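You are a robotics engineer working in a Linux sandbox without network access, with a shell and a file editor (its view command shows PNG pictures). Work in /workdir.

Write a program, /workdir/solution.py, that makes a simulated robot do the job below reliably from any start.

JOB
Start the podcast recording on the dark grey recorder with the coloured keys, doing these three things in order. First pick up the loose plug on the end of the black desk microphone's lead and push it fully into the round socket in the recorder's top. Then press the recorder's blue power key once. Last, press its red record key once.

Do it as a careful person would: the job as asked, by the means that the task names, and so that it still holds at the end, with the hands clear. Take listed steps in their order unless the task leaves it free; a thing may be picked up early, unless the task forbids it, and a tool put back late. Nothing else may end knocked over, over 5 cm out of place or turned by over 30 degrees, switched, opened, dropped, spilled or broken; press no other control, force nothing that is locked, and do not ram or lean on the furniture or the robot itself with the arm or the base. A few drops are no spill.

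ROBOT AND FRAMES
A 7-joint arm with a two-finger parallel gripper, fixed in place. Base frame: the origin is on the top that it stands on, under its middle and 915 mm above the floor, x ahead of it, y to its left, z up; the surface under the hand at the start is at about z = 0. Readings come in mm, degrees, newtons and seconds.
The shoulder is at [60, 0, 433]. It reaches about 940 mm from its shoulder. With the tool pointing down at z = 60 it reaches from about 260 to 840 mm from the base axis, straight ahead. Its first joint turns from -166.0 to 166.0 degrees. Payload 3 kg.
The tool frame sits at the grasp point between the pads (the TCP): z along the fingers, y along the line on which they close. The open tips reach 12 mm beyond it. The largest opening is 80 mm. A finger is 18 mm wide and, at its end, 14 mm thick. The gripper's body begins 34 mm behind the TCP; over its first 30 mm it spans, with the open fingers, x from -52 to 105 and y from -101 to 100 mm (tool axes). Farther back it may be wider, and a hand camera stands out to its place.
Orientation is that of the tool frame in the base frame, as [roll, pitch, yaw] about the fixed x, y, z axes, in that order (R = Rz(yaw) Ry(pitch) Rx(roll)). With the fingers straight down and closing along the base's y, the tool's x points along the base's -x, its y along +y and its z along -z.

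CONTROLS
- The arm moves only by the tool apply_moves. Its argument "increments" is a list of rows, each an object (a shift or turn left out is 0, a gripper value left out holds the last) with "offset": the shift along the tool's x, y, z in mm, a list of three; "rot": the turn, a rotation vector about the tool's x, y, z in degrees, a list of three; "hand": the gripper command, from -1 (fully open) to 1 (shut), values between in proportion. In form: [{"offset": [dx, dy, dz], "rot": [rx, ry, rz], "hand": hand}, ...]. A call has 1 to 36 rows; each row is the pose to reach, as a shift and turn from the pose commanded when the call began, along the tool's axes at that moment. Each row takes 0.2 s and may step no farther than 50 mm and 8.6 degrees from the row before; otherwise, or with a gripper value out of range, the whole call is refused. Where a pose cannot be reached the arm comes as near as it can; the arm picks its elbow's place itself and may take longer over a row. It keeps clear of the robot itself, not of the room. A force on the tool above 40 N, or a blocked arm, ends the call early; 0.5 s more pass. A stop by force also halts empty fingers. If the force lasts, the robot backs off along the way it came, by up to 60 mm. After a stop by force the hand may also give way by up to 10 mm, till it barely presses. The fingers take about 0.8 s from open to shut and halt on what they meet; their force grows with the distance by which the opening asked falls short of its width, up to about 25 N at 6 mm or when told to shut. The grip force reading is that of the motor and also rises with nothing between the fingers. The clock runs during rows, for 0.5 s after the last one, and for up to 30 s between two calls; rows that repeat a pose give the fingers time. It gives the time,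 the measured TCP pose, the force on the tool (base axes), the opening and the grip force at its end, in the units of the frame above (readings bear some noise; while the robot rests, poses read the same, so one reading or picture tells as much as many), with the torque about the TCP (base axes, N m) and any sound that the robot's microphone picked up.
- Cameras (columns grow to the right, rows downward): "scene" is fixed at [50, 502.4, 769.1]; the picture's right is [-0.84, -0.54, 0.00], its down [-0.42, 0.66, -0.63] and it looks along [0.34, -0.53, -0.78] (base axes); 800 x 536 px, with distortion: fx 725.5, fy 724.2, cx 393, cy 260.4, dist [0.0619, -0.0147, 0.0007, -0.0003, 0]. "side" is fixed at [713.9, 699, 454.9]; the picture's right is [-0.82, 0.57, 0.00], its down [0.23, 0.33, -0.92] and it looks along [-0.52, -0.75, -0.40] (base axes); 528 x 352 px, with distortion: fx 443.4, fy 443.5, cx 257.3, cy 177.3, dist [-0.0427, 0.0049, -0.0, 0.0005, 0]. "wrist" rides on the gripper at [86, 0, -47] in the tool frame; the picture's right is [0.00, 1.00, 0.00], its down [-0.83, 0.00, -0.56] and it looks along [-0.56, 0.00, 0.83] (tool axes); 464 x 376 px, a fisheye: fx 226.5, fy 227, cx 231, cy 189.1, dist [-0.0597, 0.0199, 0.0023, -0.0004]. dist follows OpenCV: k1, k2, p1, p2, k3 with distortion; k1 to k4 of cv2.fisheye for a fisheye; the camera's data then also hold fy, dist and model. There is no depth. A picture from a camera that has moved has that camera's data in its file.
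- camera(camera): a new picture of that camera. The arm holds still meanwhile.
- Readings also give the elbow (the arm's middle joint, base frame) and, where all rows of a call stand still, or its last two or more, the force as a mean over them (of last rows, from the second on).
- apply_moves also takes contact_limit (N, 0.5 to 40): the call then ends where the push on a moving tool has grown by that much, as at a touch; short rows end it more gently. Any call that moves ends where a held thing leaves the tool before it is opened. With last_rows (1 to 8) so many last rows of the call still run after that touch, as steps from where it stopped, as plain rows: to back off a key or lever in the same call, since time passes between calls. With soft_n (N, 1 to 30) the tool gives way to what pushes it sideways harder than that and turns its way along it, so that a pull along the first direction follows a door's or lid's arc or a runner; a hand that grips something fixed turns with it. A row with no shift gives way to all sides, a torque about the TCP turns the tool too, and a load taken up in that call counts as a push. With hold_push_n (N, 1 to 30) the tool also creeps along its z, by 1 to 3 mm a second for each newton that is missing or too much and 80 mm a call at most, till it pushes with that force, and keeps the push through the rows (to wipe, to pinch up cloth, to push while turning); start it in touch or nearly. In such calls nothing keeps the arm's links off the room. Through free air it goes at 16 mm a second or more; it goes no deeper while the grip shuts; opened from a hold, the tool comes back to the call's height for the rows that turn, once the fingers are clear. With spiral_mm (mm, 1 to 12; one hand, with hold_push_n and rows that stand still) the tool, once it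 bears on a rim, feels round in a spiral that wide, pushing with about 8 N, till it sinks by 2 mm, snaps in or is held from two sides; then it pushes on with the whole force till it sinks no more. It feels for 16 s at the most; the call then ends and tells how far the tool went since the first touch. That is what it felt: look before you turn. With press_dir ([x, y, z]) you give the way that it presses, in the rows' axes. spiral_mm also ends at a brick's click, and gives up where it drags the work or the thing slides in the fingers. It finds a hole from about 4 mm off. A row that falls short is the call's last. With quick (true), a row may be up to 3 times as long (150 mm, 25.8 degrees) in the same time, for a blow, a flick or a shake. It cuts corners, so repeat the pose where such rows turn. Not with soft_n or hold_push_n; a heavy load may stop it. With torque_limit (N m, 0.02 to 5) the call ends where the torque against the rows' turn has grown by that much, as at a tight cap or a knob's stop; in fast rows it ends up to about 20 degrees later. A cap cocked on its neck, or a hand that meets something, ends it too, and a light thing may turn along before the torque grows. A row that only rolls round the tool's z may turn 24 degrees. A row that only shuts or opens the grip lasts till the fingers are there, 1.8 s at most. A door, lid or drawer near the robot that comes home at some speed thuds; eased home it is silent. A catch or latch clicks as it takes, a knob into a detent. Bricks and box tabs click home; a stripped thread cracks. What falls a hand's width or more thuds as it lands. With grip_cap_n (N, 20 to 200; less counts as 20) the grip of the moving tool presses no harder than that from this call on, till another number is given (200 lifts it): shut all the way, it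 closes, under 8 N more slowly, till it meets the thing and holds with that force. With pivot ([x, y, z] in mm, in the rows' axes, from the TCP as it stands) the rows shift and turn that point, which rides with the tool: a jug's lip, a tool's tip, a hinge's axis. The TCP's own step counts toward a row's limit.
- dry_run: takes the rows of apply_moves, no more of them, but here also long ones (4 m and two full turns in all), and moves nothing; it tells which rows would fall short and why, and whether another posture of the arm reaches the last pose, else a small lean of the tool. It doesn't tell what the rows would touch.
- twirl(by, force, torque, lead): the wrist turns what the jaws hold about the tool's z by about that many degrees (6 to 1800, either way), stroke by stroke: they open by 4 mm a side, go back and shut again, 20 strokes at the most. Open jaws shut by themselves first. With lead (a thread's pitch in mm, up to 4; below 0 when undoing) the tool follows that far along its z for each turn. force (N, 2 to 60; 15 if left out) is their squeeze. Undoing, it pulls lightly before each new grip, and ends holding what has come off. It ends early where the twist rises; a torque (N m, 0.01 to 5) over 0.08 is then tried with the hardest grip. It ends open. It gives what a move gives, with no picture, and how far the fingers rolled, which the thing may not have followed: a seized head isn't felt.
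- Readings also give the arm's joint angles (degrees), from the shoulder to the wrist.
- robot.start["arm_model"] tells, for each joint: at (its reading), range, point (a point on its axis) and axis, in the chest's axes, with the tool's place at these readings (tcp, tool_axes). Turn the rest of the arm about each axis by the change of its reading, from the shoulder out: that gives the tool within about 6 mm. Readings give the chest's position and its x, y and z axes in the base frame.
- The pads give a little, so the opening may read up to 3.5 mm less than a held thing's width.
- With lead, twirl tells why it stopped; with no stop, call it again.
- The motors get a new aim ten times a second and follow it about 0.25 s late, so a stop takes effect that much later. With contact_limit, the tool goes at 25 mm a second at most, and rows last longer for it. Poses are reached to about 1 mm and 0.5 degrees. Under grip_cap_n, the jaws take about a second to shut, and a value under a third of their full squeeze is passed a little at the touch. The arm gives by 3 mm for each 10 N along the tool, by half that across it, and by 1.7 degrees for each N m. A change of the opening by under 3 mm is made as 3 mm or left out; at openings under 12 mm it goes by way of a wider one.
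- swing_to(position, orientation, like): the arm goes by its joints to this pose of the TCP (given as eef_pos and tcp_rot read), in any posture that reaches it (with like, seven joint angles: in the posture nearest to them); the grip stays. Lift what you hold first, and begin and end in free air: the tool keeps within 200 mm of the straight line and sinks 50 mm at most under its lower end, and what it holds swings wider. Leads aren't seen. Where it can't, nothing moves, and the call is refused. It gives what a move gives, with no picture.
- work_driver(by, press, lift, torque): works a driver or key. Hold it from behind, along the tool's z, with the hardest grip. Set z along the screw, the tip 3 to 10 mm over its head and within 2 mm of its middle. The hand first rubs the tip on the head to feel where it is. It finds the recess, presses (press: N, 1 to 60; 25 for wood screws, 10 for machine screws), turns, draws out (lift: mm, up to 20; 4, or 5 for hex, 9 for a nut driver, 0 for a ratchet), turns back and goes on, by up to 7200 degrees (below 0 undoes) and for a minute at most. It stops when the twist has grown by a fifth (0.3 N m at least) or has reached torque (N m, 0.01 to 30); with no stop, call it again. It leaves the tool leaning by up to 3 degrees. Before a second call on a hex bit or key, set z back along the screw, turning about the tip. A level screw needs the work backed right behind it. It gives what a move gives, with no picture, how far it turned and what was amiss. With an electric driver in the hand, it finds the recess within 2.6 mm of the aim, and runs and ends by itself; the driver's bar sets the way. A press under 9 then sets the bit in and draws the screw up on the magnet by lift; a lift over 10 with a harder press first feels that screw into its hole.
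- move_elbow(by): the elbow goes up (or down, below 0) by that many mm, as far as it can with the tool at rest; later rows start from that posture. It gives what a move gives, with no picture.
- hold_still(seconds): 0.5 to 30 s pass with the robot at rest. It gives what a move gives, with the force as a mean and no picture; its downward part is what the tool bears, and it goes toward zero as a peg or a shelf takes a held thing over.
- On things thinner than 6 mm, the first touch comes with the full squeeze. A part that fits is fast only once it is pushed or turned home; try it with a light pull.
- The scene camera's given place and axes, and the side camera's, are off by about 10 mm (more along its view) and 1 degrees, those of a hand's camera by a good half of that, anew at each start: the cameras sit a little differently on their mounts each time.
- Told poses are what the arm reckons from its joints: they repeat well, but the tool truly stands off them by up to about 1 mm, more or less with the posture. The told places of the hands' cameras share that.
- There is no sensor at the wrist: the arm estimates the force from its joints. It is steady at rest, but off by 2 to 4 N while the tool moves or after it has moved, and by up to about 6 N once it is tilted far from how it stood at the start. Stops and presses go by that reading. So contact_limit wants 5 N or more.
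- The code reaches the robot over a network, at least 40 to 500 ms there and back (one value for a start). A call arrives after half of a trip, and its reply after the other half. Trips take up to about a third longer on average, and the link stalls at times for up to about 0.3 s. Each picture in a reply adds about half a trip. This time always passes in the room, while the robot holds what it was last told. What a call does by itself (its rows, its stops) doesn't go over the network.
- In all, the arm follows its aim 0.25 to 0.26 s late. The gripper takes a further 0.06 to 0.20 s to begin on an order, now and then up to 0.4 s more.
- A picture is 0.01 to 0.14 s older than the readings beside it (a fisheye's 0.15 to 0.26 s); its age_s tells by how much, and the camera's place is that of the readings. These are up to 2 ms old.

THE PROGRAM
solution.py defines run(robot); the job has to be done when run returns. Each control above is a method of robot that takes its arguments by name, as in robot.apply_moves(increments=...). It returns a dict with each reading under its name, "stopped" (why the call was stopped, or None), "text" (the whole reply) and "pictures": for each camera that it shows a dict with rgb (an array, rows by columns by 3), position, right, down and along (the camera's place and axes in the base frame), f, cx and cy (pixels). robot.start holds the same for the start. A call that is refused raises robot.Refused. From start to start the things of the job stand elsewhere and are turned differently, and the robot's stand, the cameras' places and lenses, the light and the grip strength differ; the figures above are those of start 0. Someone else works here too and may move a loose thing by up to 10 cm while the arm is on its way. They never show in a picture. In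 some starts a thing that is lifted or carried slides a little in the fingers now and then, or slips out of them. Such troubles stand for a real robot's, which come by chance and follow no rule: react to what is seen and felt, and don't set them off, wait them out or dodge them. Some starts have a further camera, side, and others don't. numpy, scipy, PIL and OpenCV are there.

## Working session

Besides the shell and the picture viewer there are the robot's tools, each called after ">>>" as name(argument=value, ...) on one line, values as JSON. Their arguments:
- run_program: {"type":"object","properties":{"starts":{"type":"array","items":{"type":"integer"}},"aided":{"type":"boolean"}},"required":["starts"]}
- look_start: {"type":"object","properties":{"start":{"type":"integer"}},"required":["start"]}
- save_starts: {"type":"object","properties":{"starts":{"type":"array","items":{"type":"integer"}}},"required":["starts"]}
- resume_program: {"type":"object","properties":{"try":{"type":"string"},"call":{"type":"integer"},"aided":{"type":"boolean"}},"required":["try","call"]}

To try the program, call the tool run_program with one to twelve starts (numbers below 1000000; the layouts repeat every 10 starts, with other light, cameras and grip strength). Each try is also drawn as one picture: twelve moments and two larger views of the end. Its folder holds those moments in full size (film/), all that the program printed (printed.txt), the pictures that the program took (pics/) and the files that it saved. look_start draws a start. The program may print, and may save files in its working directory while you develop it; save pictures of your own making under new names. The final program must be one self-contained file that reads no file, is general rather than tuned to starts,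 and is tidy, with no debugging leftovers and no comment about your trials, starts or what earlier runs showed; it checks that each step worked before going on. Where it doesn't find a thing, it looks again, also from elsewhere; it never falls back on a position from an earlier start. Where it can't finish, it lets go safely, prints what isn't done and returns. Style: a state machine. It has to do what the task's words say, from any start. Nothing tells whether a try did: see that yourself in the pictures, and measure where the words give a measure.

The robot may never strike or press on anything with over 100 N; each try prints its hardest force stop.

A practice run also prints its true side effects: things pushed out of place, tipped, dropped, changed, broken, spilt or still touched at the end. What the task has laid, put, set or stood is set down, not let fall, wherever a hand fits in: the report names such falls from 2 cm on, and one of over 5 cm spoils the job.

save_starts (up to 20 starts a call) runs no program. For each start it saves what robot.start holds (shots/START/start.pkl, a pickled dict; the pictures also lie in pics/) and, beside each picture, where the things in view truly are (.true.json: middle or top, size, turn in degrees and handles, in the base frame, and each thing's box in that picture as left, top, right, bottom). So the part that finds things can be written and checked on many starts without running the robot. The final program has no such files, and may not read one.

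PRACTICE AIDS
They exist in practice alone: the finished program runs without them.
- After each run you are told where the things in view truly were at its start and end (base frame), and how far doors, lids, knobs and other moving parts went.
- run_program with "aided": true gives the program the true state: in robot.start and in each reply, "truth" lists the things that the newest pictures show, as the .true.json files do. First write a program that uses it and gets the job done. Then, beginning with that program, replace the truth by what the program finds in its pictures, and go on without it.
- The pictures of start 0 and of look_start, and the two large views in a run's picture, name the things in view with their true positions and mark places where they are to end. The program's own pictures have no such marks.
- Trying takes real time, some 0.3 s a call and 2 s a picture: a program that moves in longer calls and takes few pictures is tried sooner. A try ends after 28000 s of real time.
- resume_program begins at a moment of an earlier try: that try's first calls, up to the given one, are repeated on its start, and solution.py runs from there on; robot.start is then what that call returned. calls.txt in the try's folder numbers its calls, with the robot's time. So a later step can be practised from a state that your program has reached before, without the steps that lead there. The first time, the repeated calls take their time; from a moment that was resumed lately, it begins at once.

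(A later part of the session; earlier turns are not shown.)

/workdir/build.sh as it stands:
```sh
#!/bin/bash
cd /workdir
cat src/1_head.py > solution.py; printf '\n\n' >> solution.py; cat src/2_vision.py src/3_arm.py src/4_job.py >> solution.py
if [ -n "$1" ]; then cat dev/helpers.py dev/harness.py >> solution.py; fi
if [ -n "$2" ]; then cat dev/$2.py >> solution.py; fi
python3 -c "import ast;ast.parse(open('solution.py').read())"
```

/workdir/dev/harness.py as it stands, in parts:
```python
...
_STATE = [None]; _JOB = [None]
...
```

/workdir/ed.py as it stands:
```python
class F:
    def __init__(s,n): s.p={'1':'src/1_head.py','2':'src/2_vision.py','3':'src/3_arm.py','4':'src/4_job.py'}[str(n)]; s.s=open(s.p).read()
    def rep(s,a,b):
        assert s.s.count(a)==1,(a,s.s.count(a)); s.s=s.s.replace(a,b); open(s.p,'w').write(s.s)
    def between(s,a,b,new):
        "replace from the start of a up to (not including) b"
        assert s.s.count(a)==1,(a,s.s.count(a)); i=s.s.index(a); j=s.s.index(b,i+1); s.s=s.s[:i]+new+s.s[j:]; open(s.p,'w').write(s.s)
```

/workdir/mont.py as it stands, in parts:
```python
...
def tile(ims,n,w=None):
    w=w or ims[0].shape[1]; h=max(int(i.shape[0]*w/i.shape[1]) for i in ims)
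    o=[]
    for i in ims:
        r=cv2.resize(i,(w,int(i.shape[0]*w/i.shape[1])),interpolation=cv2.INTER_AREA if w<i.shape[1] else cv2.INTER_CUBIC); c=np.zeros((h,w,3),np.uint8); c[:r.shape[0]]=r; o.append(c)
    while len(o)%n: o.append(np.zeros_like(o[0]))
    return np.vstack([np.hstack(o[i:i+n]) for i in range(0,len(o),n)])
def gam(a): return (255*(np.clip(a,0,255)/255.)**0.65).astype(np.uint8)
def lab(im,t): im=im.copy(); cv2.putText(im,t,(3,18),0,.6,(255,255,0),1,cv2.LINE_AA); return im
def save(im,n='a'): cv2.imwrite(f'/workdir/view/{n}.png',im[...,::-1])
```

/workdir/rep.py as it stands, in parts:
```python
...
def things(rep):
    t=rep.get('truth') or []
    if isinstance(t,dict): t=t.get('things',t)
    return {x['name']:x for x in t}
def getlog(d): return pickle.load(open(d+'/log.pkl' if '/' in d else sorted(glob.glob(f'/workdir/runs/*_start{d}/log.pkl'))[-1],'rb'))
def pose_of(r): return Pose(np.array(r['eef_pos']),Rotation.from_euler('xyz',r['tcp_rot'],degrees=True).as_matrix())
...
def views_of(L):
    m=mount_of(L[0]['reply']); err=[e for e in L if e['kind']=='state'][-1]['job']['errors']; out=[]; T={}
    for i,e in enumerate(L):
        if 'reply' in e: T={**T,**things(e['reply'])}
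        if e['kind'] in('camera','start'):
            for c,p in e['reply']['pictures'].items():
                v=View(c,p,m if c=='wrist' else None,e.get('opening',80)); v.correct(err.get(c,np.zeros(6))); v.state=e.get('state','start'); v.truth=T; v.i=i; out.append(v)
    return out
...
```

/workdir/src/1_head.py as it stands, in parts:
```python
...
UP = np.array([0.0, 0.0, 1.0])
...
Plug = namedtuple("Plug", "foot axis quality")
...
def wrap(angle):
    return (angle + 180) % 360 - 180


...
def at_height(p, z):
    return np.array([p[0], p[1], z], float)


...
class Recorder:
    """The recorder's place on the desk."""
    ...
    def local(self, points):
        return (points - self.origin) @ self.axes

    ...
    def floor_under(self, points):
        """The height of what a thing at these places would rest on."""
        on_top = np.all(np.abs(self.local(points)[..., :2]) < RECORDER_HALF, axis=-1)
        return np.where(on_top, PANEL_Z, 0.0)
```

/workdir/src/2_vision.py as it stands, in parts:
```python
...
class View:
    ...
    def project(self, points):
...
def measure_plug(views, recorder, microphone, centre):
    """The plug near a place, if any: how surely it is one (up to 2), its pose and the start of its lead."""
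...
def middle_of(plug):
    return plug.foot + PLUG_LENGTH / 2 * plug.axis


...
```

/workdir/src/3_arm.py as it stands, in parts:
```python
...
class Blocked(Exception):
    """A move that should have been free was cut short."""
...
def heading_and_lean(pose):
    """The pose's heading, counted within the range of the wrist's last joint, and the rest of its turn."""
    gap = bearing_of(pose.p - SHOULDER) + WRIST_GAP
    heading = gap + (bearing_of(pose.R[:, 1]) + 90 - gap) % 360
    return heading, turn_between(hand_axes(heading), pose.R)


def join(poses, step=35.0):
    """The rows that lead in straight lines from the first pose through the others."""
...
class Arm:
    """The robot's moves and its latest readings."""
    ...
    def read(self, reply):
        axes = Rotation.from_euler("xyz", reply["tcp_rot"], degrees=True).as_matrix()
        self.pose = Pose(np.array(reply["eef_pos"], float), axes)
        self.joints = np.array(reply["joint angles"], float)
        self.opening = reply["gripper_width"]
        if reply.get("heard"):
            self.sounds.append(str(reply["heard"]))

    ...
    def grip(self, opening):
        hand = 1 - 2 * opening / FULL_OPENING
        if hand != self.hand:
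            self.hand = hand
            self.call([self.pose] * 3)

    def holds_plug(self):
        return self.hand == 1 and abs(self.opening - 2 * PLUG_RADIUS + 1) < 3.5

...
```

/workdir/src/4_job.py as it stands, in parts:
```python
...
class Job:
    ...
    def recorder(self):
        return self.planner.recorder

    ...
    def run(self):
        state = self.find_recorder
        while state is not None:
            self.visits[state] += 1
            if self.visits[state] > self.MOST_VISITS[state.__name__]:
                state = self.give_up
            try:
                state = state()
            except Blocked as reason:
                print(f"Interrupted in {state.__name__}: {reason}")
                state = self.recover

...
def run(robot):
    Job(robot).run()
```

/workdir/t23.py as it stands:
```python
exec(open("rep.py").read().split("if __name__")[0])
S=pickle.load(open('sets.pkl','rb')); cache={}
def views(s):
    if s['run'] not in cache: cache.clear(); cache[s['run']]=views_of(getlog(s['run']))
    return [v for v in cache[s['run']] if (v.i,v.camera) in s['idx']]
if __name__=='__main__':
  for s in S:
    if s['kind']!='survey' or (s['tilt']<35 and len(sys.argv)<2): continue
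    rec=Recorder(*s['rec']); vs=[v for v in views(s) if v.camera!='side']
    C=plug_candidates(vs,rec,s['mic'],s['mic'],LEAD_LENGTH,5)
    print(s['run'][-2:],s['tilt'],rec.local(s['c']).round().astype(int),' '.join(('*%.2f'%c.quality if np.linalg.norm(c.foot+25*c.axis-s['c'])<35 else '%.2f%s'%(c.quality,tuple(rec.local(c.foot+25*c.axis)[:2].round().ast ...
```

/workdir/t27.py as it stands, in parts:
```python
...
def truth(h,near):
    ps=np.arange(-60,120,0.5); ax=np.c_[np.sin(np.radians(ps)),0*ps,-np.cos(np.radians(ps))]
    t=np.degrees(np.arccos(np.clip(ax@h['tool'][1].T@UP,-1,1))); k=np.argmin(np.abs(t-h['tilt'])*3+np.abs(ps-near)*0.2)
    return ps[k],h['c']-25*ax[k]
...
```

```bash
cd /workdir; cat > /tmp/e.py <<'EOF'
from ed import F
j=F(4)
j.rep('''        if self.carrying:
''','''        carrying = self.arm.hand == 1 and "plug" not in self.done
        if carrying:
''')
j.rep('''            self.expect_plug_below()
''','''            self.candidates = [Plug(at_height(self.arm.pose.p, self.recorder.floor_under(self.arm.pose.p)), UP, 0)]
''')
j.rep('return self.inspect_plug if self.candidates else self.survey','return self.inspect_plug if carrying else self.survey')
j.rep('self.candidates, self.views = plugs[:3], []','self.candidates, self.views = self.candidates[:1] + plugs[:3], []')
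j.rep('''        self.done.add("plug")
        self.sounds_before, self.misses = len(self.arm.sounds), 0
''','''        self.done.add("plug")
        self.sounds_before, self.misses, self.candidates = len(self.arm.sounds), 0, []
''')
EOF
python3 /tmp/e.py
cat > t32.py <<'EOF'
exec(open("t23.py").read().split("if __name__=='__main__':\n  for")[0])
for s in S:
    if s['kind']!='inspect_plug': continue
    rec=Recorder(*s['rec']); vs=views(s); c=vs[1].p+190*vs[1].R[:,2]; off=np.linalg.norm((c-s['c'])[:2])
    t=time.process_time(); sc,p,lead=measure_plug(vs,rec,s['mic'],c)
    e=np.linalg.norm(middle_of(p)-s['c']) if p else -1
    print('%s:t%d off%.0f s%.2f e%.0f %.0fs;'%(s['run'][-2:],s['tilt'],off,sc,e,time.process_time()-t),end=' ')
EOF
python3 t32.py
```

```text
31:t4 off7 s1.59 e2 1s; 32:t0 off7 s1.71 e1 1s; 33:t13 off194 s1.02 e199 5s; 33:t13 off319 s1.04 e314 4s; 33:t13 off378 s0.86 e319 4s; 33:t13 off8 s1.85 e2 1s; 34:t0 off8 s1.87 e1 1s; 35:t3 off9 s1.85 e1 1s; 37:t0 off9 s1.67 e1 1s; 37:t1 off12 s1.55 e1 2s; 40:t0 off3 s1.66 e1 1s; 42:t0 off2 s1.92 e1 1s; 44:t0 off7 s1.92 e1 2s; 45:t3 off5 s1.89 e2 1s; 46:t0 off5 s1.70 e1 1s; 46:t49 off4 s1.80 e1 3s; 47:t0 off7 s1.65 e1 1s; 48:t3 off7 s1.50 e1 2s; 48:t1 off3 s1.78 e1 2s; 48:t10 off5 s1.75 e2 1s; 49:t0 off2 s1.64 e1 2s; 50:t0 off5 s1.58 e1 1s; 50:t58 off5 s1.87 e0 2s; 51:t4 off9 s1.71 e1 1s; 51:t90 off308 s0.52 e165 1s; 51:t90 off99 s1.10 e156 4s; 51:t90 off386 s0.67 e272 1s; 53:t13 off5 s1.73 e1 1s; 53:t63 off3 s1.74 e1 2s; 53:t0 off4 s1.65 e1 2s; 56:t0 off2 s1.55 e1 2s; 56:t90 off386 s0.59 e236 1s; 56:t90 off135 s1.22 e215 4s; 56:t90 off2 s1.41 e1 4s; 56:t90 off3 s1.39 e1 4s; 56:t90 off391 s0.73 e246 1s; 52:t0 off6 s1.91 e2 1s; 54:t0 off5 s1.97 e1 2s; 55:t3 off6 s1.83 e1 1s; 57:t0 off8 s1.80 e1 1s; 58:t3 off10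 s1.44 e1 2s; 58:t11 off9 s1.58 e1 2s; 59:t0 off12 s1.65 e0 2s; 60:t0 off5 s1.76 e1 1s; 61:t4 off7 s1.68 e1 1s; 63:t13 off13 s1.76 e1 2s; 66:t0 off2 s1.57 e0 1s; 
```

```bash
cd /workdir; cat > dev/exp.py <<'EOF'

# ---- practice experiment: let go of the plug during the first lifts, to exercise the recovery
_follow = Arm.follow
_DROP = [0, None]
def follow(self, path, *a, **k):
    if _DROP[1] is None: _DROP[1] = np.random.default_rng(int(self.robot.start['pictures']['scene']['rgb'].sum()))
    if _DROP[0] < 3 and _STATE[0] in ('lift', 'carry') and self.holds_plug():
        if len(_DROP) < 3: _DROP.append(_DROP[1].uniform(50, 150))
        n = next((i + 1 for i, p in enumerate(path) if p.p[2] > _DROP[2]), None)
        if n:
            _DROP[0] += 1; z = _DROP.pop()
            _follow(self, path[:n], *a, **k)
            self.grip(40); self.grip(0)
            raise Blocked('let go at z%.0f' % path[n - 1].p[2])
    return _follow(self, path, *a, **k)
Arm.follow = follow
EOF
./build.sh dev exp; python3 t13.py 52 57 2>&1 | tail -5
```

```text
The microphone is plugged in, and the power key and the record key have each been pressed once.
52 0/0 0/0 0/0 0/0 0/2 |insp 0/0 0/0 0/0 |grasp 6/0 pitch5 lih12 h132 q5 -24 |carry 0/0 |ins 0/0 |check 0/0 |power 2/0 |record 0/0 0/0
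The microphone is plugged in, and the power key and the record key have each been pressed once.
57 0/0 0/0 0/0 0/0 0/0 |insp 0/0 0/0 0/0 |grasp 2/0 pitch25 lih46 h-27 q5 22 |carry 0/0 |ins 0/0 |check 0/0 |power 2/0 |record 0/0 0/0
```

>>> run_program(starts=[70,71,72,73,74,75], aided=true)

```text
start 70: the program ran to its end; ended at 337 s after 174 calls; force stops 0; side effects: none; picture: runs/013_start70/film.png
truly, at the start (base frame, mm): microphone plug middle [283.0, 266.0, 25.0], turned 177.0 degrees; podcast recorder middle [467.0, 142.0, 30.0], turned -135.0 degrees; recorder power key middle [387.0, 87.0, 44.0], slid to -0.0 (shut 0.0, open 2.0); record key middle [414.0, 173.0, 44.0], slid to -0.0 (shut 0.0, open 2.0); foam windscreen middle [279.0, -3.0, 212.0], turned -135.0 degrees; bench disinfectant jar lid middle [467.0, -254.0, 256.0], turned -135.0 degrees; green spray bottle trigger middle [107.0, -215.0, 190.0], turned to -0.0 degrees (shut 0.0, open 20.0); lid middle [566.0, -170.0, 210.0], turned -135.0 degrees; desk microphone middle [279.0, -3.0, 108.0], turned -135.0 degrees; styling gel jar pump middle [363.0, -356.0, 162.0], slid to -0.0 (shut 0.0, open 14.0); neck brush middle [194.0, -230.0, 65.0], turned -135.0 degrees; bench disinfectant jar middle [467.0, -254.0, 118.0], turned -135.0 degrees; glass middle [329.0, -201.0, 46.0], turned -135.0 degrees; water bottle middle [566.0, -170.0, 107.0], turned -135.0 degrees; cutting comb middle [187.0, -117.0, 2.0], turned -45.0 degrees; play key middle [357.0, 117.0, 44.0], slid to -0.0 (shut 0.0, open 2.0)
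truly, at the end (base frame, mm): microphone plug middle [571.0, 166.0, 71.0], turned -151.0 degrees; podcast recorder middle [467.0, 141.0, 30.0], turned -135.0 degrees; recorder power key middle [387.0, 87.0, 44.0], slid to -0.0 (shut 0.0, open 2.0); record key middle [414.0, 173.0, 44.0], slid to -0.0 (shut 0.0, open 2.0); radio fader middle [455.0, 217.0, 51.0], slid to 0.0 (shut 0.0, open 70.0); erase key middle [443.0, 144.0, 44.0], slid to -0.0 (shut 0.0, open 2.0); stop key middle [385.0, 145.0, 44.0], slid to -0.0 (shut 0.0, open 2.0); desk microphone cord middle [443.0, 73.0, 57.0]; play key middle [357.0, 117.0, 44.0], slid to -0.0 (shut 0.0, open 2.0); desk fader middle [487.0, 249.0, 51.0], slid to 0.0 (shut 0.0, open 70.0); foam windscreen middle [279.0, -3.0, 212.0], turned -135.0 degrees; desk microphone middle [279.0, -3.0, 108.0], turned -135.0 degrees; lid middle [566.0, -170.0, 210.0], turned -135.0 degrees; podcast recorder cord middle [643.0, -31.0, 20.0]; water bottle middle [566.0, -170.0, 107.0], turned -135.0 degrees; tool cabinet top drawer middle [273.0, 144.0, -150.0], slid to 0.0 (shut 0.0, open 430.0)
truly, parts that move: recorder power key slides from 0 (shut) to 2 (open) mm: -0 at the start, -0 to -0 on the way, -0 at the end; record key slides from 0 (shut) to 2 (open) mm: -0 at the start, -0 to -0 on the way, -0 at the end; green spray bottle trigger turns from 0 (shut) to 20 (open) degrees: -0 at the start, -0 to -0 on the way, -0 at the end; styling gel jar pump slides from 0 (shut) to 14 (open) mm: -0 at the start, -0 to -0 on the way, -0 at the end; play key slides from 0 (shut) to 2 (open) mm: -0 at the start, -0 to -0 on the way, -0 at the end; radio fader slides from 0 (shut) to 70 (open) mm: 0 at the start, 0 to 0 on the way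, 0 at the end; desk fader slides from 0 (shut) to 70 (open) mm: 0 at the start, 0 to 0 on the way, 0 at the end; stop key slides from 0 (shut) to 2 (open) mm: -0 at the start, -0 to -0 on the way, -0 at the end
Interrupted in carry: let go at z138
Interrupted in carry: let go at z117
Interrupted in lift: let go at z66
The microphone is plugged in, and the power key and the record key have each been pressed once.

start 71: the program ran to its end; ended at 280 s after 170 calls; force stops 0; side effects: none; picture: runs/013_start71/film.png
truly, at the start (base frame, mm): microphone plug middle [255.0, 250.0, 26.0], turned -165.0 degrees; podcast recorder middle [502.0, 106.0, 30.0], turned -135.0 degrees; recorder power key middle [422.0, 52.0, 44.0], slid to -0.0 (shut 0.0, open 2.0); record key middle [449.0, 138.0, 44.0], slid to -0.0 (shut 0.0, open 2.0); foam windscreen middle [315.0, -39.0, 212.0], turned -135.0 degrees; bench disinfectant jar lid middle [502.0, -290.0, 256.0], turned -135.0 degrees; lid middle [601.0, -205.0, 210.0], turned -135.0 degrees; desk microphone middle [315.0, -39.0, 108.0], turned -135.0 degrees; bench disinfectant jar middle [502.0, -290.0, 118.0], turned -135.0 degrees; glass middle [364.0, -237.0, 46.0], turned -135.0 degrees; green spray bottle trigger middle [143.0, -250.0, 190.0], turned to -0.0 degrees (shut 0.0, open 20.0); styling gel jar pump middle [399.0, -391.0, 162.0], slid to -0.0 (shut 0.0, open 14.0); water bottle middle [601.0, -205.0, 107.0], turned -135.0 degrees; neck brush middle [230.0, -265.0, 65.0], turned -135.0 degrees; play key middle [392.0, 81.0, 44.0], slid to -0.0 (shut 0.0, open 2.0); cutting comb middle [223.0, -152.0, 2.0], turned -45.0 degrees
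truly, at the end (base frame, mm): microphone plug middle [605.0, 131.0, 70.0], turned -159.0 degrees; podcast recorder middle [502.0, 106.0, 30.0], turned -135.0 degrees; recorder power key middle [422.0, 52.0, 44.0], slid to -0.0 (shut 0.0, open 2.0); record key middle [449.0, 138.0, 44.0], slid to -0.0 (shut 0.0, open 2.0); radio fader middle [490.0, 182.0, 51.0], slid to 0.0 (shut 0.0, open 70.0); erase key middle [479.0, 108.0, 44.0], slid to -0.0 (shut 0.0, open 2.0); stop key middle [421.0, 110.0, 44.0], slid to -0.0 (shut 0.0, open 2.0); play key middle [392.0, 81.0, 44.0], slid to -0.0 (shut 0.0, open 2.0); desk fader middle [522.0, 214.0, 51.0], slid to 0.0 (shut 0.0, open 70.0); desk microphone cord middle [487.0, 17.0, 59.0]; foam windscreen middle [315.0, -39.0, 212.0], turned -135.0 degrees; desk microphone middle [315.0, -39.0, 108.0], turned -135.0 degrees; lid middle [601.0, -205.0, 210.0], turned -135.0 degrees; podcast recorder cord middle [679.0, -67.0, 20.0]; water bottle middle [601.0, -205.0, 107.0], turned -135.0 degrees; tool cabinet top drawer middle [308.0, 109.0, -150.0], slid to 0.0 (shut 0.0, open 430.0)
truly, parts that move: recorder power key slides from 0 (shut) to 2 (open) mm: -0 at the start, -0 to -0 on the way, -0 at the end; record key slides from 0 (shut) to 2 (open) mm: -0 at the start, -0 to -0 on the way, -0 at the end; green spray bottle trigger turns from 0 (shut) to 20 (open) degrees: -0 at the start, -0 to -0 on the way, -0 at the end; styling gel jar pump slides from 0 (shut) to 14 (open) mm: -0 at the start, -0 to -0 on the way, -0 at the end; play key slides from 0 (shut) to 2 (open) mm: -0 at the start, -0 to -0 on the way, -0 at the end; radio fader slides from 0 (shut) to 70 (open) mm: 0 at the start, 0 to 0 on the way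, 0 at the end; stop key slides from 0 (shut) to 2 (open) mm: -0 at the start, -0 to -0 on the way, -0 at the end; desk fader slides from 0 (shut) to 70 (open) mm: 0 at the start, 0 to 0 on the way, 0 at the end
Interrupted in carry: let go at z121
Interrupted in carry: let go at z139
Interrupted in carry: let go at z103
The microphone is plugged in, and the power key and the record key have each been pressed once.

start 72: the program ran to its end; ended at 754 s after 476 calls; force stops 0; side effects: none; picture: runs/013_start72/film.png
truly, at the start (base frame, mm): microphone plug middle [252.0, 213.0, 25.0], turned 45.0 degrees; podcast recorder middle [467.0, 142.0, 30.0], turned -135.0 degrees; recorder power key middle [387.0, 87.0, 44.0], slid to -0.0 (shut 0.0, open 2.0); record key middle [414.0, 173.0, 44.0], slid to -0.0 (shut 0.0, open 2.0); foam windscreen middle [279.0, -3.0, 212.0], turned -135.0 degrees; stop key middle [385.0, 145.0, 44.0], slid to -0.0 (shut 0.0, open 2.0); play key middle [357.0, 117.0, 44.0], slid to -0.0 (shut 0.0, open 2.0); radio fader middle [455.0, 217.0, 51.0], slid to 0.0 (shut 0.0, open 70.0); desk microphone cord middle [350.0, 87.0, 45.0]; desk fader middle [486.0, 249.0, 51.0], slid to 0.0 (shut 0.0, open 70.0); desk microphone middle [279.0, -3.0, 108.0], turned -135.0 degrees; erase key middle [443.0, 144.0, 44.0], slid to -0.0 (shut 0.0, open 2.0)
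truly, at the end (base frame, mm): microphone plug middle [219.0, 191.0, 10.0], turned 158.0 degrees; podcast recorder middle [467.0, 142.0, 30.0], turned -135.0 degrees; recorder power key middle [387.0, 87.0, 44.0], slid to -0.0 (shut 0.0, open 2.0); record key middle [414.0, 173.0, 44.0], slid to -0.0 (shut 0.0, open 2.0); play key middle [357.0, 117.0, 44.0], slid to -0.0 (shut 0.0, open 2.0); stop key middle [385.0, 145.0, 44.0], slid to -0.0 (shut 0.0, open 2.0); desk microphone cord middle [323.0, 67.0, 37.0]; foam windscreen middle [279.0, -3.0, 212.0], turned -135.0 degrees; desk microphone middle [279.0, -3.0, 108.0], turned -135.0 degrees; erase key middle [443.0, 144.0, 44.0], slid to -0.0 (shut 0.0, open 2.0); radio fader middle [455.0, 217.0, 51.0], slid to 0.0 (shut 0.0, open 70.0); desk fader middle [486.0, 249.0, 51.0], slid to 0.0 (shut 0.0, open 70.0); tool cabinet top drawer middle [273.0, 144.0, -150.0], slid to 0.0 (shut 0.0, open 430.0); cutting comb middle [187.0, -117.0, 2.0], turned -45.0 degrees; glass middle [329.0, -201.0, 46.0], turned -135.0 degrees; green spray bottle trigger middle [107.0, -215.0, 190.0], turned to -0.0 degrees (shut 0.0, open 20.0)
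truly, parts that move: recorder power key slides from 0 (shut) to 2 (open) mm: -0 at the start, -0 to -0 on the way, -0 at the end; record key slides from 0 (shut) to 2 (open) mm: -0 at the start, -0 to -0 on the way, -0 at the end; stop key slides from 0 (shut) to 2 (open) mm: -0 at the start, -0 to -0 on the way, -0 at the end; play key slides from 0 (shut) to 2 (open) mm: -0 at the start, -0 to -0 on the way, -0 at the end; radio fader slides from 0 (shut) to 70 (open) mm: 0 at the start, 0 to 0 on the way, 0 at the end; desk fader slides from 0 (shut) to 70 (open) mm: 0 at the start, 0 to 0 on the way, 0 at the end; erase key slides from 0 (shut) to 2 (open) mm: -0 at the start, -0 to -0 on the way, -0 at the end; tool cabinet top drawer slides from 0 (shut) to 430 (open) mm: 0 at the start, 0 to 0 on the way, 0 at the end
Interrupted in lift: let go at z84
Interrupted in lift: let go at z56
Interrupted in carry: let go at z102
Interrupted in grasp: there is no free way
Interrupted in grasp: there is no free way
Interrupted in grasp: there is no free way
Interrupted in grasp: there is no free way
Interrupted in grasp: there is no free way
Interrupted in grasp: there is no free way
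Interrupted in grasp: there is no free way
Interrupted in grasp: there is no free way
Interrupted in grasp: there is no free way
Interrupted in grasp: there is no free way
Interrupted in grasp: there is no free way
Not done: plug in the microphone, press the power key, press the record key.

start 73: the program ran to its end; ended at 287 s after 192 calls; force stops 0; side effects: none; picture: runs/013_start73/film.png
truly, at the start (base frame, mm): microphone plug middle [56.0, 642.0, 27.0], turned 174.0 degrees; podcast recorder middle [280.0, 530.0, 30.0], turned -90.0 degrees; recorder power key middle [262.0, 435.0, 44.0], slid to -0.0 (shut 0.0, open 2.0); record key middle [220.0, 515.0, 44.0], slid to -0.0 (shut 0.0, open 2.0); foam windscreen middle [250.0, 295.0, 212.0], turned -90.0 degrees; desk microphone cord middle [207.0, 476.0, 46.0]; stop key middle [220.0, 475.0, 44.0], slid to -0.0 (shut 0.0, open 2.0); radio fader middle [218.0, 575.0, 51.0], slid to 0.0 (shut 0.0, open 70.0); erase key middle [262.0, 515.0, 44.0], slid to -0.0 (shut 0.0, open 2.0); play key middle [220.0, 435.0, 44.0], slid to -0.0 (shut 0.0, open 2.0); desk fader middle [218.0, 620.0, 51.0], slid to 0.0 (shut 0.0, open 70.0); desk microphone middle [250.0, 295.0, 108.0], turned -90.0 degrees; lid middle [570.0, 380.0, 210.0], turned -90.0 degrees; disinfectant refill bottle middle [550.0, 450.0, 576.0], turned -90.0 degrees; podcast recorder cord middle [527.0, 533.0, 20.0]; shop pomade tin middle [540.0, 290.0, 491.0], turned -90.0 degrees
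truly, at the end (base frame, mm): microphone plug middle [335.0, 620.0, 70.0], turned 165.0 degrees; podcast recorder middle [280.0, 530.0, 30.0], turned -90.0 degrees; recorder power key middle [262.0, 435.0, 44.0], slid to -0.0 (shut 0.0, open 2.0); record key middle [220.0, 515.0, 44.0], slid to -0.0 (shut 0.0, open 2.0); radio fader middle [218.0, 575.0, 51.0], slid to 0.0 (shut 0.0, open 70.0); erase key middle [262.0, 515.0, 44.0], slid to -0.0 (shut 0.0, open 2.0); stop key middle [220.0, 475.0, 44.0], slid to -0.0 (shut 0.0, open 2.0); play key middle [220.0, 435.0, 44.0], slid to -0.0 (shut 0.0, open 2.0); desk fader middle [218.0, 620.0, 51.0], slid to 0.0 (shut 0.0, open 70.0); foam windscreen middle [250.0, 295.0, 212.0], turned -90.0 degrees; desk microphone cord middle [386.0, 458.0, 73.0]; desk microphone middle [250.0, 295.0, 108.0], turned -90.0 degrees; lid middle [570.0, 380.0, 210.0], turned -90.0 degrees; podcast recorder cord middle [527.0, 533.0, 20.0]; water bottle middle [570.0, 380.0, 107.0], turned -90.0 degrees; tool cabinet top drawer middle [141.0, 395.0, -150.0], slid to 0.0 (shut 0.0, open 430.0)
truly, parts that move: recorder power key slides from 0 (shut) to 2 (open) mm: -0 at the start, -0 to -0 on the way, -0 at the end; record key slides from 0 (shut) to 2 (open) mm: -0 at the start, -0 to -0 on the way, -0 at the end; stop key slides from 0 (shut) to 2 (open) mm: -0 at the start, -0 to -0 on the way, -0 at the end; radio fader slides from 0 (shut) to 70 (open) mm: 0 at the start, 0 to 0 on the way, 0 at the end; erase key slides from 0 (shut) to 2 (open) mm: -0 at the start, -0 to -0 on the way, -0 at the end; play key slides from 0 (shut) to 2 (open) mm: -0 at the start, -0 to -0 on the way, -0 at the end; desk fader slides from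 0 (shut) to 70 (open) mm: 0 at the start, 0 to 0 on the way, 0 at the end; tool cabinet top drawer slides from 0 (shut) to 430 (open) mm: 0 at the start, 0 to 0 on the way, 0 at the end
Interrupted in carry: let go at z138
Interrupted in carry: let go at z143
Interrupted in carry: let go at z131
The microphone is plugged in, and the power key and the record key have each been pressed once.

start 74: the program ran to its end; ended at 1110 s after 546 calls; force stops 0; side effects: none; picture: runs/013_start74/film.png
truly, at the start (base frame, mm): microphone plug middle [288.0, 227.0, 25.0], turned 50.0 degrees; podcast recorder middle [502.0, 106.0, 30.0], turned -135.0 degrees; recorder power key middle [422.0, 52.0, 44.0], slid to -0.0 (shut 0.0, open 2.0); record key middle [449.0, 138.0, 44.0], slid to -0.0 (shut 0.0, open 2.0); foam windscreen middle [315.0, -39.0, 212.0], turned -135.0 degrees; bench disinfectant jar lid middle [502.0, -290.0, 256.0], turned -135.0 degrees; lid middle [601.0, -205.0, 210.0], turned -135.0 degrees; desk microphone middle [315.0, -39.0, 108.0], turned -135.0 degrees; bench disinfectant jar middle [502.0, -290.0, 118.0], turned -135.0 degrees; green spray bottle trigger middle [143.0, -250.0, 190.0], turned to -0.0 degrees (shut 0.0, open 20.0); styling gel jar pump middle [399.0, -391.0, 162.0], slid to -0.0 (shut 0.0, open 14.0); glass middle [364.0, -237.0, 46.0], turned -135.0 degrees; neck brush middle [230.0, -265.0, 65.0], turned -135.0 degrees; water bottle middle [601.0, -205.0, 107.0], turned -135.0 degrees; desk microphone cord middle [371.0, 76.0, 44.0]; play key middle [392.0, 81.0, 44.0], slid to -0.0 (shut 0.0, open 2.0)
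truly, at the end (base frame, mm): microphone plug middle [232.0, 124.0, 18.0], turned 66.0 degrees; podcast recorder middle [502.0, 106.0, 30.0], turned -135.0 degrees; recorder power key middle [422.0, 52.0, 44.0], slid to -0.0 (shut 0.0, open 2.0); record key middle [449.0, 138.0, 44.0], slid to -0.0 (shut 0.0, open 2.0); radio fader middle [490.0, 182.0, 51.0], slid to 0.0 (shut 0.0, open 70.0); desk fader middle [522.0, 214.0, 51.0], slid to 0.0 (shut 0.0, open 70.0); erase key middle [479.0, 108.0, 44.0], slid to -0.0 (shut 0.0, open 2.0); stop key middle [421.0, 110.0, 44.0], slid to -0.0 (shut 0.0, open 2.0); play key middle [392.0, 81.0, 44.0], slid to -0.0 (shut 0.0, open 2.0); desk microphone cord middle [342.0, 58.0, 30.0]; foam windscreen middle [315.0, -39.0, 212.0], turned -135.0 degrees; desk microphone middle [315.0, -39.0, 108.0], turned -135.0 degrees; podcast recorder cord middle [679.0, -67.0, 20.0]; lid middle [601.0, -205.0, 210.0], turned -135.0 degrees; water bottle middle [601.0, -205.0, 107.0], turned -135.0 degrees; podcast recorder plug middle [769.0, -133.0, 130.0], turned -135.0 degrees
truly, parts that move: recorder power key slides from 0 (shut) to 2 (open) mm: -0 at the start, -0 to -0 on the way, -0 at the end; record key slides from 0 (shut) to 2 (open) mm: -0 at the start, -0 to -0 on the way, -0 at the end; green spray bottle trigger turns from 0 (shut) to 20 (open) degrees: -0 at the start, -0 to -0 on the way, -0 at the end; styling gel jar pump slides from 0 (shut) to 14 (open) mm: -0 at the start, -0 to -0 on the way, -0 at the end; play key slides from 0 (shut) to 2 (open) mm: -0 at the start, -0 to -0 on the way, -0 at the end; radio fader slides from 0 (shut) to 70 (open) mm: 0 at the start, 0 to 0 on the way, 0 at the end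; stop key slides from 0 (shut) to 2 (open) mm: -0 at the start, -0 to -0 on the way, -0 at the end; erase key slides from 0 (shut) to 2 (open) mm: -0 at the start, -0 to -0 on the way, -0 at the end
Interrupted in carry: let go at z118
Interrupted in grasp: there is no free way
Interrupted in inspect_plug: the arm was blocked (hand on something outside); the commanded pose is now the measured one
Interrupted in grasp: there is no free way
Interrupted in grasp: there is no free way
Interrupted in grasp: there is no free way
Interrupted in inspect_plug: the arm was blocked; the commanded pose is now the measured one
Not done: plug in the microphone, press the power key, press the record key.

start 75: the program ran to its end; ended at 721 s after 419 calls; force stops 0; side effects: none; picture: runs/013_start75/film.png
truly, at the start (base frame, mm): microphone plug middle [297.0, 409.0, 25.0], turned 39.0 degrees; podcast recorder middle [643.0, 248.0, 30.0], turned -135.0 degrees; recorder power key middle [564.0, 193.0, 44.0], slid to -0.0 (shut 0.0, open 2.0); record key middle [590.0, 279.0, 44.0], slid to -0.0 (shut 0.0, open 2.0); foam windscreen middle [456.0, 103.0, 212.0], turned -135.0 degrees; bench disinfectant jar lid middle [643.0, -148.0, 256.0], turned -135.0 degrees; desk microphone middle [456.0, 103.0, 108.0], turned -135.0 degrees; shop pomade tin middle [658.0, -106.0, 491.0], turned -135.0 degrees; green spray bottle trigger middle [284.0, -109.0, 190.0], turned to -0.0 degrees (shut 0.0, open 20.0); shop pomade tin lid middle [658.0, -106.0, 500.0], turned -135.0 degrees; lid middle [742.0, -63.0, 210.0], turned -135.0 degrees; neck brush middle [371.0, -124.0, 65.0], turned -135.0 degrees; styling gel jar pump middle [540.0, -250.0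, 162.0], slid to -0.0 (shut 0.0, open 14.0); glass middle [506.0, -95.0, 46.0], turned -135.0 degrees; bench disinfectant jar middle [643.0, -148.0, 118.0], turned -135.0 degrees; cutting comb middle [364.0, -11.0, 2.0], turned -45.0 degrees
truly, at the end (base frame, mm): microphone plug middle [746.0, 272.0, 70.0], turned -22.0 degrees; podcast recorder middle [643.0, 248.0, 30.0], turned -135.0 degrees; recorder power key middle [564.0, 193.0, 44.0], slid to -0.0 (shut 0.0, open 2.0); record key middle [590.0, 279.0, 44.0], slid to -0.0 (shut 0.0, open 2.0); desk microphone cord middle [589.0, 196.0, 60.0]; radio fader middle [631.0, 323.0, 51.0], slid to 0.0 (shut 0.0, open 70.0); erase key middle [620.0, 250.0, 44.0], slid to -0.0 (shut 0.0, open 2.0); stop key middle [562.0, 251.0, 44.0], slid to -0.0 (shut 0.0, open 2.0); play key middle [534.0, 223.0, 44.0], slid to -0.0 (shut 0.0, open 2.0); desk fader middle [663.0, 355.0, 51.0], slid to 0.0 (shut 0.0, open 70.0); foam windscreen middle [450.0, 113.0, 212.0], turned -124.0 degrees; desk microphone middle [450.0, 113.0, 108.0], turned -124.0 degrees; lid middle [742.0, -63.0, 210.0], turned -135.0 degrees; podcast recorder cord middle [820.0, 75.0, 20.0]; water bottle middle [742.0, -63.0, 107.0], turned -135.0 degrees; tool cabinet top drawer middle [450.0, 251.0, -150.0], slid to 0.0 (shut 0.0, open 430.0)
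truly, parts that move: recorder power key slides from 0 (shut) to 2 (open) mm: -0 at the start, -0 to -0 on the way, -0 at the end; record key slides from 0 (shut) to 2 (open) mm: -0 at the start, -0 to -0 on the way, -0 at the end; green spray bottle trigger turns from 0 (shut) to 20 (open) degrees: -0 at the start, -0 to -0 on the way, -0 at the end; styling gel jar pump slides from 0 (shut) to 14 (open) mm: -0 at the start, -0 to -0 on the way, -0 at the end; radio fader slides from 0 (shut) to 70 (open) mm: 0 at the start, 0 to 0 on the way, 0 at the end; stop key slides from 0 (shut) to 2 (open) mm: -0 at the start, -0 to -0 on the way, -0 at the end; erase key slides from 0 (shut) to 2 (open) mm: -0 at the start, -0 to -0 on the way, -0 at the end; play key slides from 0 (shut) to 2 (open) mm: -0 at the start, -0 to -0 on the way, -0 at the end
Interrupted in lift: stopped in row 4: the held thing left the tool; the commanded pose is now the measured one
Interrupted in carry: let go at z141
Interrupted in lift: let go at z74
Interrupted in lift: stopped in row 7: the held thing left the tool; the commanded pose is now the measured one
The microphone is plugged in, and the power key and the record key have each been pressed once.
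```

```bash
cd /workdir; cat > sm2.py <<'EOF'
# compact state summary
import subprocess,sys,re
for s in sys.argv[1:]:
    t=subprocess.run(['python3','sm.py',s],capture_output=True,text=True); t=t.stdout+t.stderr[-300:]
    t=re.sub(r' +',' ',t); t=re.sub(r'foot\[[^\]]*\] ','',t); t=re.sub(r"EXC (Blocked|NoWay)\('([^\]]{0,22})[^\]]*",r'!\2',t)
    t=t.replace('find_recorder ','').replace('survey find ','S ').replace('inspect','I').replace('recover','R').replace('grasp','G').replace('tilt','t').replace('pitch','p').replace('head','h').replace('[ ','[')
    print(t[:2600])
EOF
python3 sm2.py 72 74 75
```

```text
72 survey find{9s} I[q1.00 at[101 -203 25] t0/1 err[0.9 -0. -0.8]] G[p5 h130] lift[p5 q0.00 err[4.3 14.3 -44.9] t19/1 !let go at z84')] R[at[91 -212 27] t17] set_down S I[q0.90 at[95 -218 27] t13/14 err[0.4 -0.9 0.7]] G I[q0.99 at[67 -230 10] t90/89 err[0.9 -0.1 0.2]] G[p82 h15] lift[p82 q0.00 err[-34.8 -0.4 -35.8] t90/89 !let go at z56')] R[at[100 -217 10] t90] I[q0.92 at[100 -217 10] t90/89 err[0.2 -0.1 -0.1]] G[p90 h15] lift[p88 q0.70 err[-4.7 -0.6 -1.3] t92/88] carry[!let go at z102')] R[at[141 -210 10] t90] I[q0.92 at[141 -210 10] t90/89 err[0.5 0.4 -0.1]] G[!there is no free way')] R[at[141 -210 10] t90] S I[q0.99 at[140 -211 10] t90/89 err[0.3 0.4 -0.2]] G[!there is no free way')] R[at[140 -211 10] t90] S I I[q0.98 at[139 -211 10] t90/90 err[0.1 0.5 -1. ]] G[!there is no free way')] R[at[139 -211 10] t90] S I[q0.95 at[140 -210 10] t90/89 err[0.6 0.3 -0.3]] G[!there is no free way')] R[at[140 -210 10] t90] S I[q0.98 at[140 -211 10] t90/89 err[0.6 0.2 0.2]] G[!there is no free way')] R[at[140 -211 10] t90] S I[q0.99 at[140 -211 10] t90/90 err[0.4 0.3 -0.5]] G[!there is no free way')] R[at[140 -211 10] t90] S I[q0.98 at[140 -210 10] t90/90 err[0.4 0.3 -0.3]]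 G[!there is no free way')] R[at[140 -210 10] t90] S I[q0.98 at[140 -211 10] t90/90 err[0.1 0.5 -0.3]] G[!there is no free way')] R[at[140 -211 10] t90] S I[q0.99 at[140 -210 10] t90/90 err[0.5 0.4 -0.3]] G[!there is no free way')] R[at[140 -210 10] t90] S I[q0.99 at[140 -211 10] t90/89 err[0.6 0.4 -0.5]] G[!there is no free way')] R[at[140 -211 10] t90] S I[q0.99 at[140 -211 10] t90/89 err[0.3 0.3 -0.6]] G[!there is no free way')] R[at[140 -211 10] t90] S I[q0.99 at[140 -210 10] t90/91 err[0.4 0.5 -0.8]] give_up

74 survey find{8s} I[q0.94 at[66 -238 25] t0/1 err[0.6 -0.9 -0.2]] G[p6 h178] lift[p6 q0.96 err[0.7 -0.1 -0.5] t0/1] carry[!let go at z118') thud] R[at[124 -228 25] t0] I[q0.91 at[124 -228 25] t0/0 err[0.8 -0.3 -0. ]] G I I[q0.91 at[178 -204 18] t68/67 err[0.7 -0.3 0.2]] G[!there is no free way')] R[at[178 -204 18] t68] S I I I I I I S I I I I I S I[!the arm was blocked (h] R[at[178 -205 18] t68] S I I I I I S I I I I I S I[q0.94 at[178 -205 18] t68/66 err[0.8 -0.3 0.3]] G[!there is no free way')] R[at[178 -205 18] t68] S I I[q0.94 at[178 -205 18] t68/67 err[0.5 -0.3 0. ]] G[!there is no free way')] R[at[178 -205 18] t68] S I I I[q0.95 at[178 -204 18] t68/67 err[0.5 -0.4 -0.2]] G[!there is no free way')] R[at[178 -204 18] t68] S I I[!the arm was blocked; t] R[at[178 -204 18] t68] S I I I I I I S give_up

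75 survey find{9s} I[q0.93 at[132 -360 25] t3/3 err[0.6 -0.6 1.3]] G[p15 h134] lift[p15 q0.00 err[22.4 -0.6 -16.7] t10/3 !stopped in row 4: the ] R[at[149 -356 38] t11] set_down S I[q0.81 at[135 -366 26] t6/6 err[0. -0.9 1.3]] G[p15 h138] lift[p16 q0.86 err[1.4 0.8 -0.3] t6/7] carry[!let go at z141')] R[at[173 -380 27] t27] I I I I S I I I I I S I I I I S I I I I I S I I I[q0.93 at[172 -381 27] t27/26 err[0.5 -0.3 -0.2]] G[p15 h126] lift[p15 q0.00 err[3.5 -1.8 -41.8] t10/26 !let go at z74')] R[at[180 -371 26] t10] set_down S I[q0.96 at[174 -389 26] t10/11 err[0.5 -0.5 1.1]] G[p15 h140] lift[p15 q0.00 err[35.9 1.6 -48.6] t12/11 !stopped in row 7: the ] R[at[200 -388 26] t10] I[q0.85 at[200 -388 26] t10/10 err[0.2 -1.1 1.2]] G[p15 h148] lift[p15 q0.86 err[-0.4 -0.8 -0.6] t10/10] carry aim[p17 q0.81 err[-1.2 -1.1 0.2] t17/17] insert[z45 t1 snap] release check power[click] record[click] finish
```

```bash
cd /workdir; cat > pv.py <<'EOF'
# pv.py RUN i0 i1 [states] : pictures with true plug marked
exec(open("rep.py").read().split("if __name__")[0])
L=getlog(sys.argv[1]); i0,i1=map(int,sys.argv[2:4]); ims=[]
for v in views_of(L):
    if i0<=v.i<=i1 and v.camera=='wrist' and (len(sys.argv)<5 or v.state in sys.argv[4:]):
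        im=gam(v.lens['rgb']).copy(); p=v.truth.get('microphone plug')
        if p: cv2.circle(im,tuple(v.project(np.array(p['centre'],float)).round().astype(int)),34,(0,255,0),1)
        ims.append(lab(im,f'{v.i} {v.state}'))
save(tile(ims[:12],4,400)); print(len(ims))
EOF
cat > st.py <<'EOF'
exec(open("rep.py").read().split("if __name__")[0])
L=getlog(sys.argv[1]); print(' '.join('%d:%s'%(i,e['name'][:4]) for i,e in enumerate(L) if e['kind']=='state' and (len(sys.argv)<3 or int(sys.argv[2])<=i<=int(sys.argv[3]))))
EOF
python3 st.py 75 0 220; python3 st.py 74 0 130;  python3 st.py 72 0 140; python3 pv.py 75 95 150
```

```text
2:find 17:surv 18:find 32:insp 42:gras 44:lift 46:reco 51:set_ 67:surv 68:find 80:insp 90:gras 93:lift 97:carr 100:reco 113:insp 126:insp 139:insp 140:insp 156:surv 157:find 164:insp 177:insp 190:insp 198:insp 199:insp 214:surv 215:find
2:find 17:surv 18:find 32:insp 42:gras 45:lift 49:carr 52:reco 67:insp 79:gras 92:insp 107:insp 108:gras 110:reco 125:surv 126:find
2:find 17:surv 18:find 32:insp 42:gras 46:lift 48:reco 54:set_ 69:surv 70:find 84:insp 97:gras 110:insp 120:gras 124:lift 127:reco
12
```

View /workdir/view/a.png

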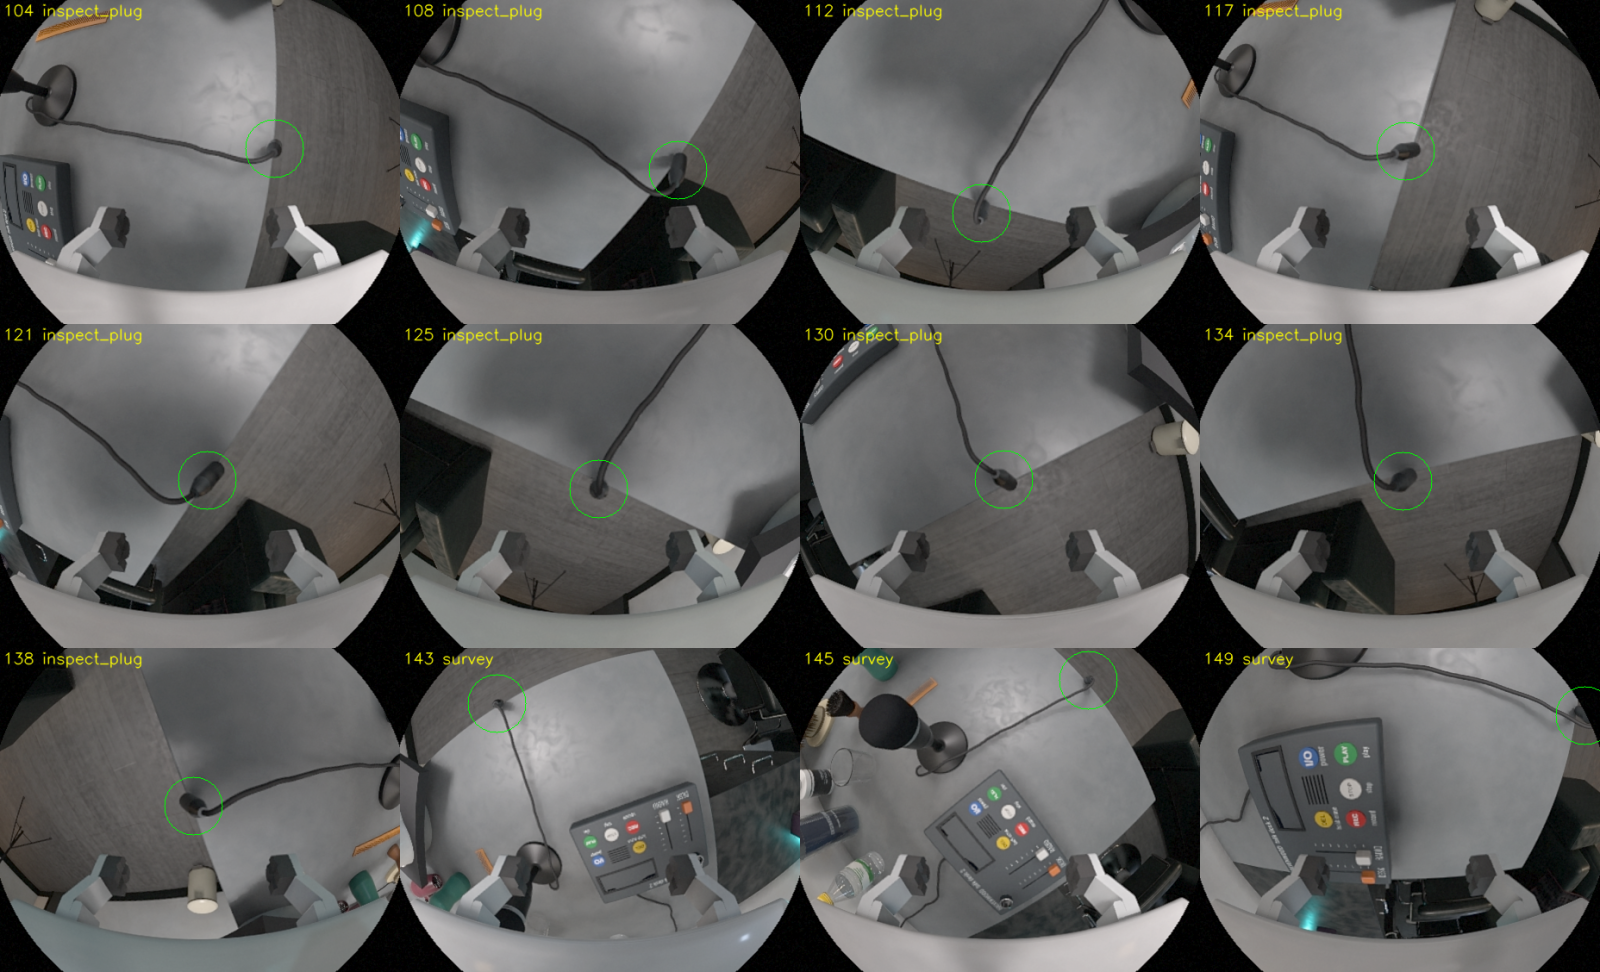

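```bash
cd /workdir; cat > tl.py <<'EOF'
# tl.py RUN i0 i1: timeline with true plug, in recorder frame
exec(open("rep.py").read().split("if __name__")[0])
L=getlog(sys.argv[1]); T={}; rec=None; lastp=None
for i,e in enumerate(L):
    if e['kind']=='state':
        j=e['job']; rec=Recorder(*j['rec'][1:]) if j['rec'] else None; continue
    r=e['reply']; t=things(r); T={**T,**t}
    if not int(sys.argv[2])<=i<=int(sys.argv[3]): continue
    p=t.get('microphone plug'); s='plug%s t%d'%(rec.local(np.array(p['centre'])).round().astype(int),p['tilt']) if p else ''
    if s==lastp: s=''
    elif s: lastp=s
    if 'eef_pos' in r and e['kind']!='camera':
        P=pose_of(r); h,l=heading_and_lean(P)
        print(i,e['kind'][:2],e['state'][:5],'%.0fs'%r['time_s'],rec.local(P.p).round().astype(int),'h%.0f'%wrap(h-rec.yaw),l.round().astype(int)[:2],'w%.0f'%r['gripper_width'],'F%.0f'%np.linalg.norm(r['force']),r.get('heard') or '',(r['stopped'] or '')[:40],s)
    elif s: print(i,'cam',s)
EOF
python3 tl.py 74 46 92; echo; python3 tl.py 72 84 100; python3 pv.py 74 52 108
```

```text
46 ap carry 79s [  84 -213  118] h178 [0 2] w18 F2   plug[  90 -214  107] t4
47 ap carry 81s [  84 -213  117] h178 [0 2] w40 F2 thud  plug[ 124 -228   25] t0
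48 ap carry 83s [  84 -213  117] h178 [0 2] w0 F2   
50 ap recov 84s [  84 -213  117] h178 [0 2] w0 F2   
51 ap recov 86s [  84 -213  170] h179 [ 1 -4] w0 F1   
53 ap inspe 89s [  84 -213  170] h179 [ 1 -4] w80 F2   
54 sw inspe 94s [  50 -211  170] h-5 [ 0 30] w80 F1   
55 ap inspe 96s [  51 -210  160] h-5 [ 0 30] w80 F1   
57 ap inspe 98s [  51 -210  170] h-5 [ 0 30] w80 F2   
58 sw inspe 100s [  96 -212  170] h1 [-1  7] w80 F2   
59 ap inspe 101s [  96 -213  136] h2 [0 5] w80 F2   
61 ap inspe 104s [  96 -213  170] h2 [-1  7] w80 F1   
62 sw inspe 107s [  84 -192  170] h92 [-3 -1] w80 F1   
63 ap inspe 109s [  85 -192  135] h92 [0 0] w80 F1   
68 ap grasp 117s [  85 -193  170] h92 [-4 -1] w80 F1   
69 sw grasp 122s [ 124 -227  170] h-99 [16  3] w80 F1   
70 ap grasp 124s [ 124 -227  123] h-99 [12  4] w80 F1   
72 ap grasp 127s [ 124 -227  123] h-99 [12  4] w60 F1   
73 ap grasp 129s [ 124 -227   48] h-99 [0 5] w60 F2   plug[ 166 -218   20] t62
74 ap grasp 131s [ 124 -227   48] h-99 [0 5] w26 F2   plug[ 156 -216   20] t63
75 ap grasp 133s [ 124 -227   33] h-99 [0 5] w26 F4   plug[ 159 -214   11] t86
76 ap grasp 135s [ 123 -227   33] h-99 [0 5] w0 F3   plug[ 143 -207   11] t86
77 ap grasp 137s [ 123 -227   32] h-99 [0 5] w80 F2   plug[ 178 -210   11] t87
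78 ap grasp 141s [ 130 -188  132] h-99 [12  5] w80 F1   plug[ 178 -204   18] t68
80 ap inspe 142s [ 130 -187  170] h-99 [15  6] w80 F1   
81 sw inspe 145s [  89 -226  170] h-2 [ 0 30] w80 F3   
82 ap inspe 147s [  89 -227  160] h-2 [ 0 30] w80 F2   
84 ap inspe 149s [  89 -227  170] h-2 [ 0 30] w80 F2   
85 sw inspe 151s [ 121 -222  170] h11 [-3 14] w80 F2   
86 ap inspe 153s [ 121 -223  136] h11 [-3 12] w80 F1   
88 ap inspe 155s [ 121 -223  170] h11 [-3 14] w80 F0   
89 sw inspe 158s [ 107 -205  170] h102 [-10  -3] w80 F2   
90 ap inspe 160s [ 107 -205  133] h102 [-7 -2] w80 F1   

85 ap grasp 126s [  93 -179  170] h91 [-6  0] w80 F1   plug[  95 -218   27] t13
86 sw grasp 128s [ 105 -195  170] h90 [-10   3] w80 F2   
87 ap grasp 129s [ 104 -195  123] h90 [-5  3] w80 F2   
89 ap grasp 131s [ 104 -195  123] h90 [-5  3] w60 F2   
90 ap grasp 133s [  97 -212   50] h90 [6 2] w60 F4   plug[ 101 -220   26] t5
91 ap grasp 134s [  98 -212   50] h90 [6 2] w26 F2  stopped in row 3: the held thing left th plug[  95 -228   26] t31
92 ap grasp 136s [  96 -215   37] h90 [6 2] w26 F4   plug[  96 -230   26] t32
93 ap grasp 138s [  96 -216   36] h90 [6 2] w0 F2   plug[  80 -235   25] t44
94 ap grasp 140s [  96 -215   35] h90 [6 2] w80 F2   plug[  67 -230   10] t90
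95 ap grasp 141s [  96 -233   59] h90 [6 3] w80 F1   
96 ap grasp 144s [  96 -255  135] h90 [-1  4] w80 F1   
98 ap inspe 145s [  96 -255  170] h90 [-4  5] w80 F2   
99 sw inspe 147s [  62 -220  163] h6 [ 0 30] w80 F2   
10
```

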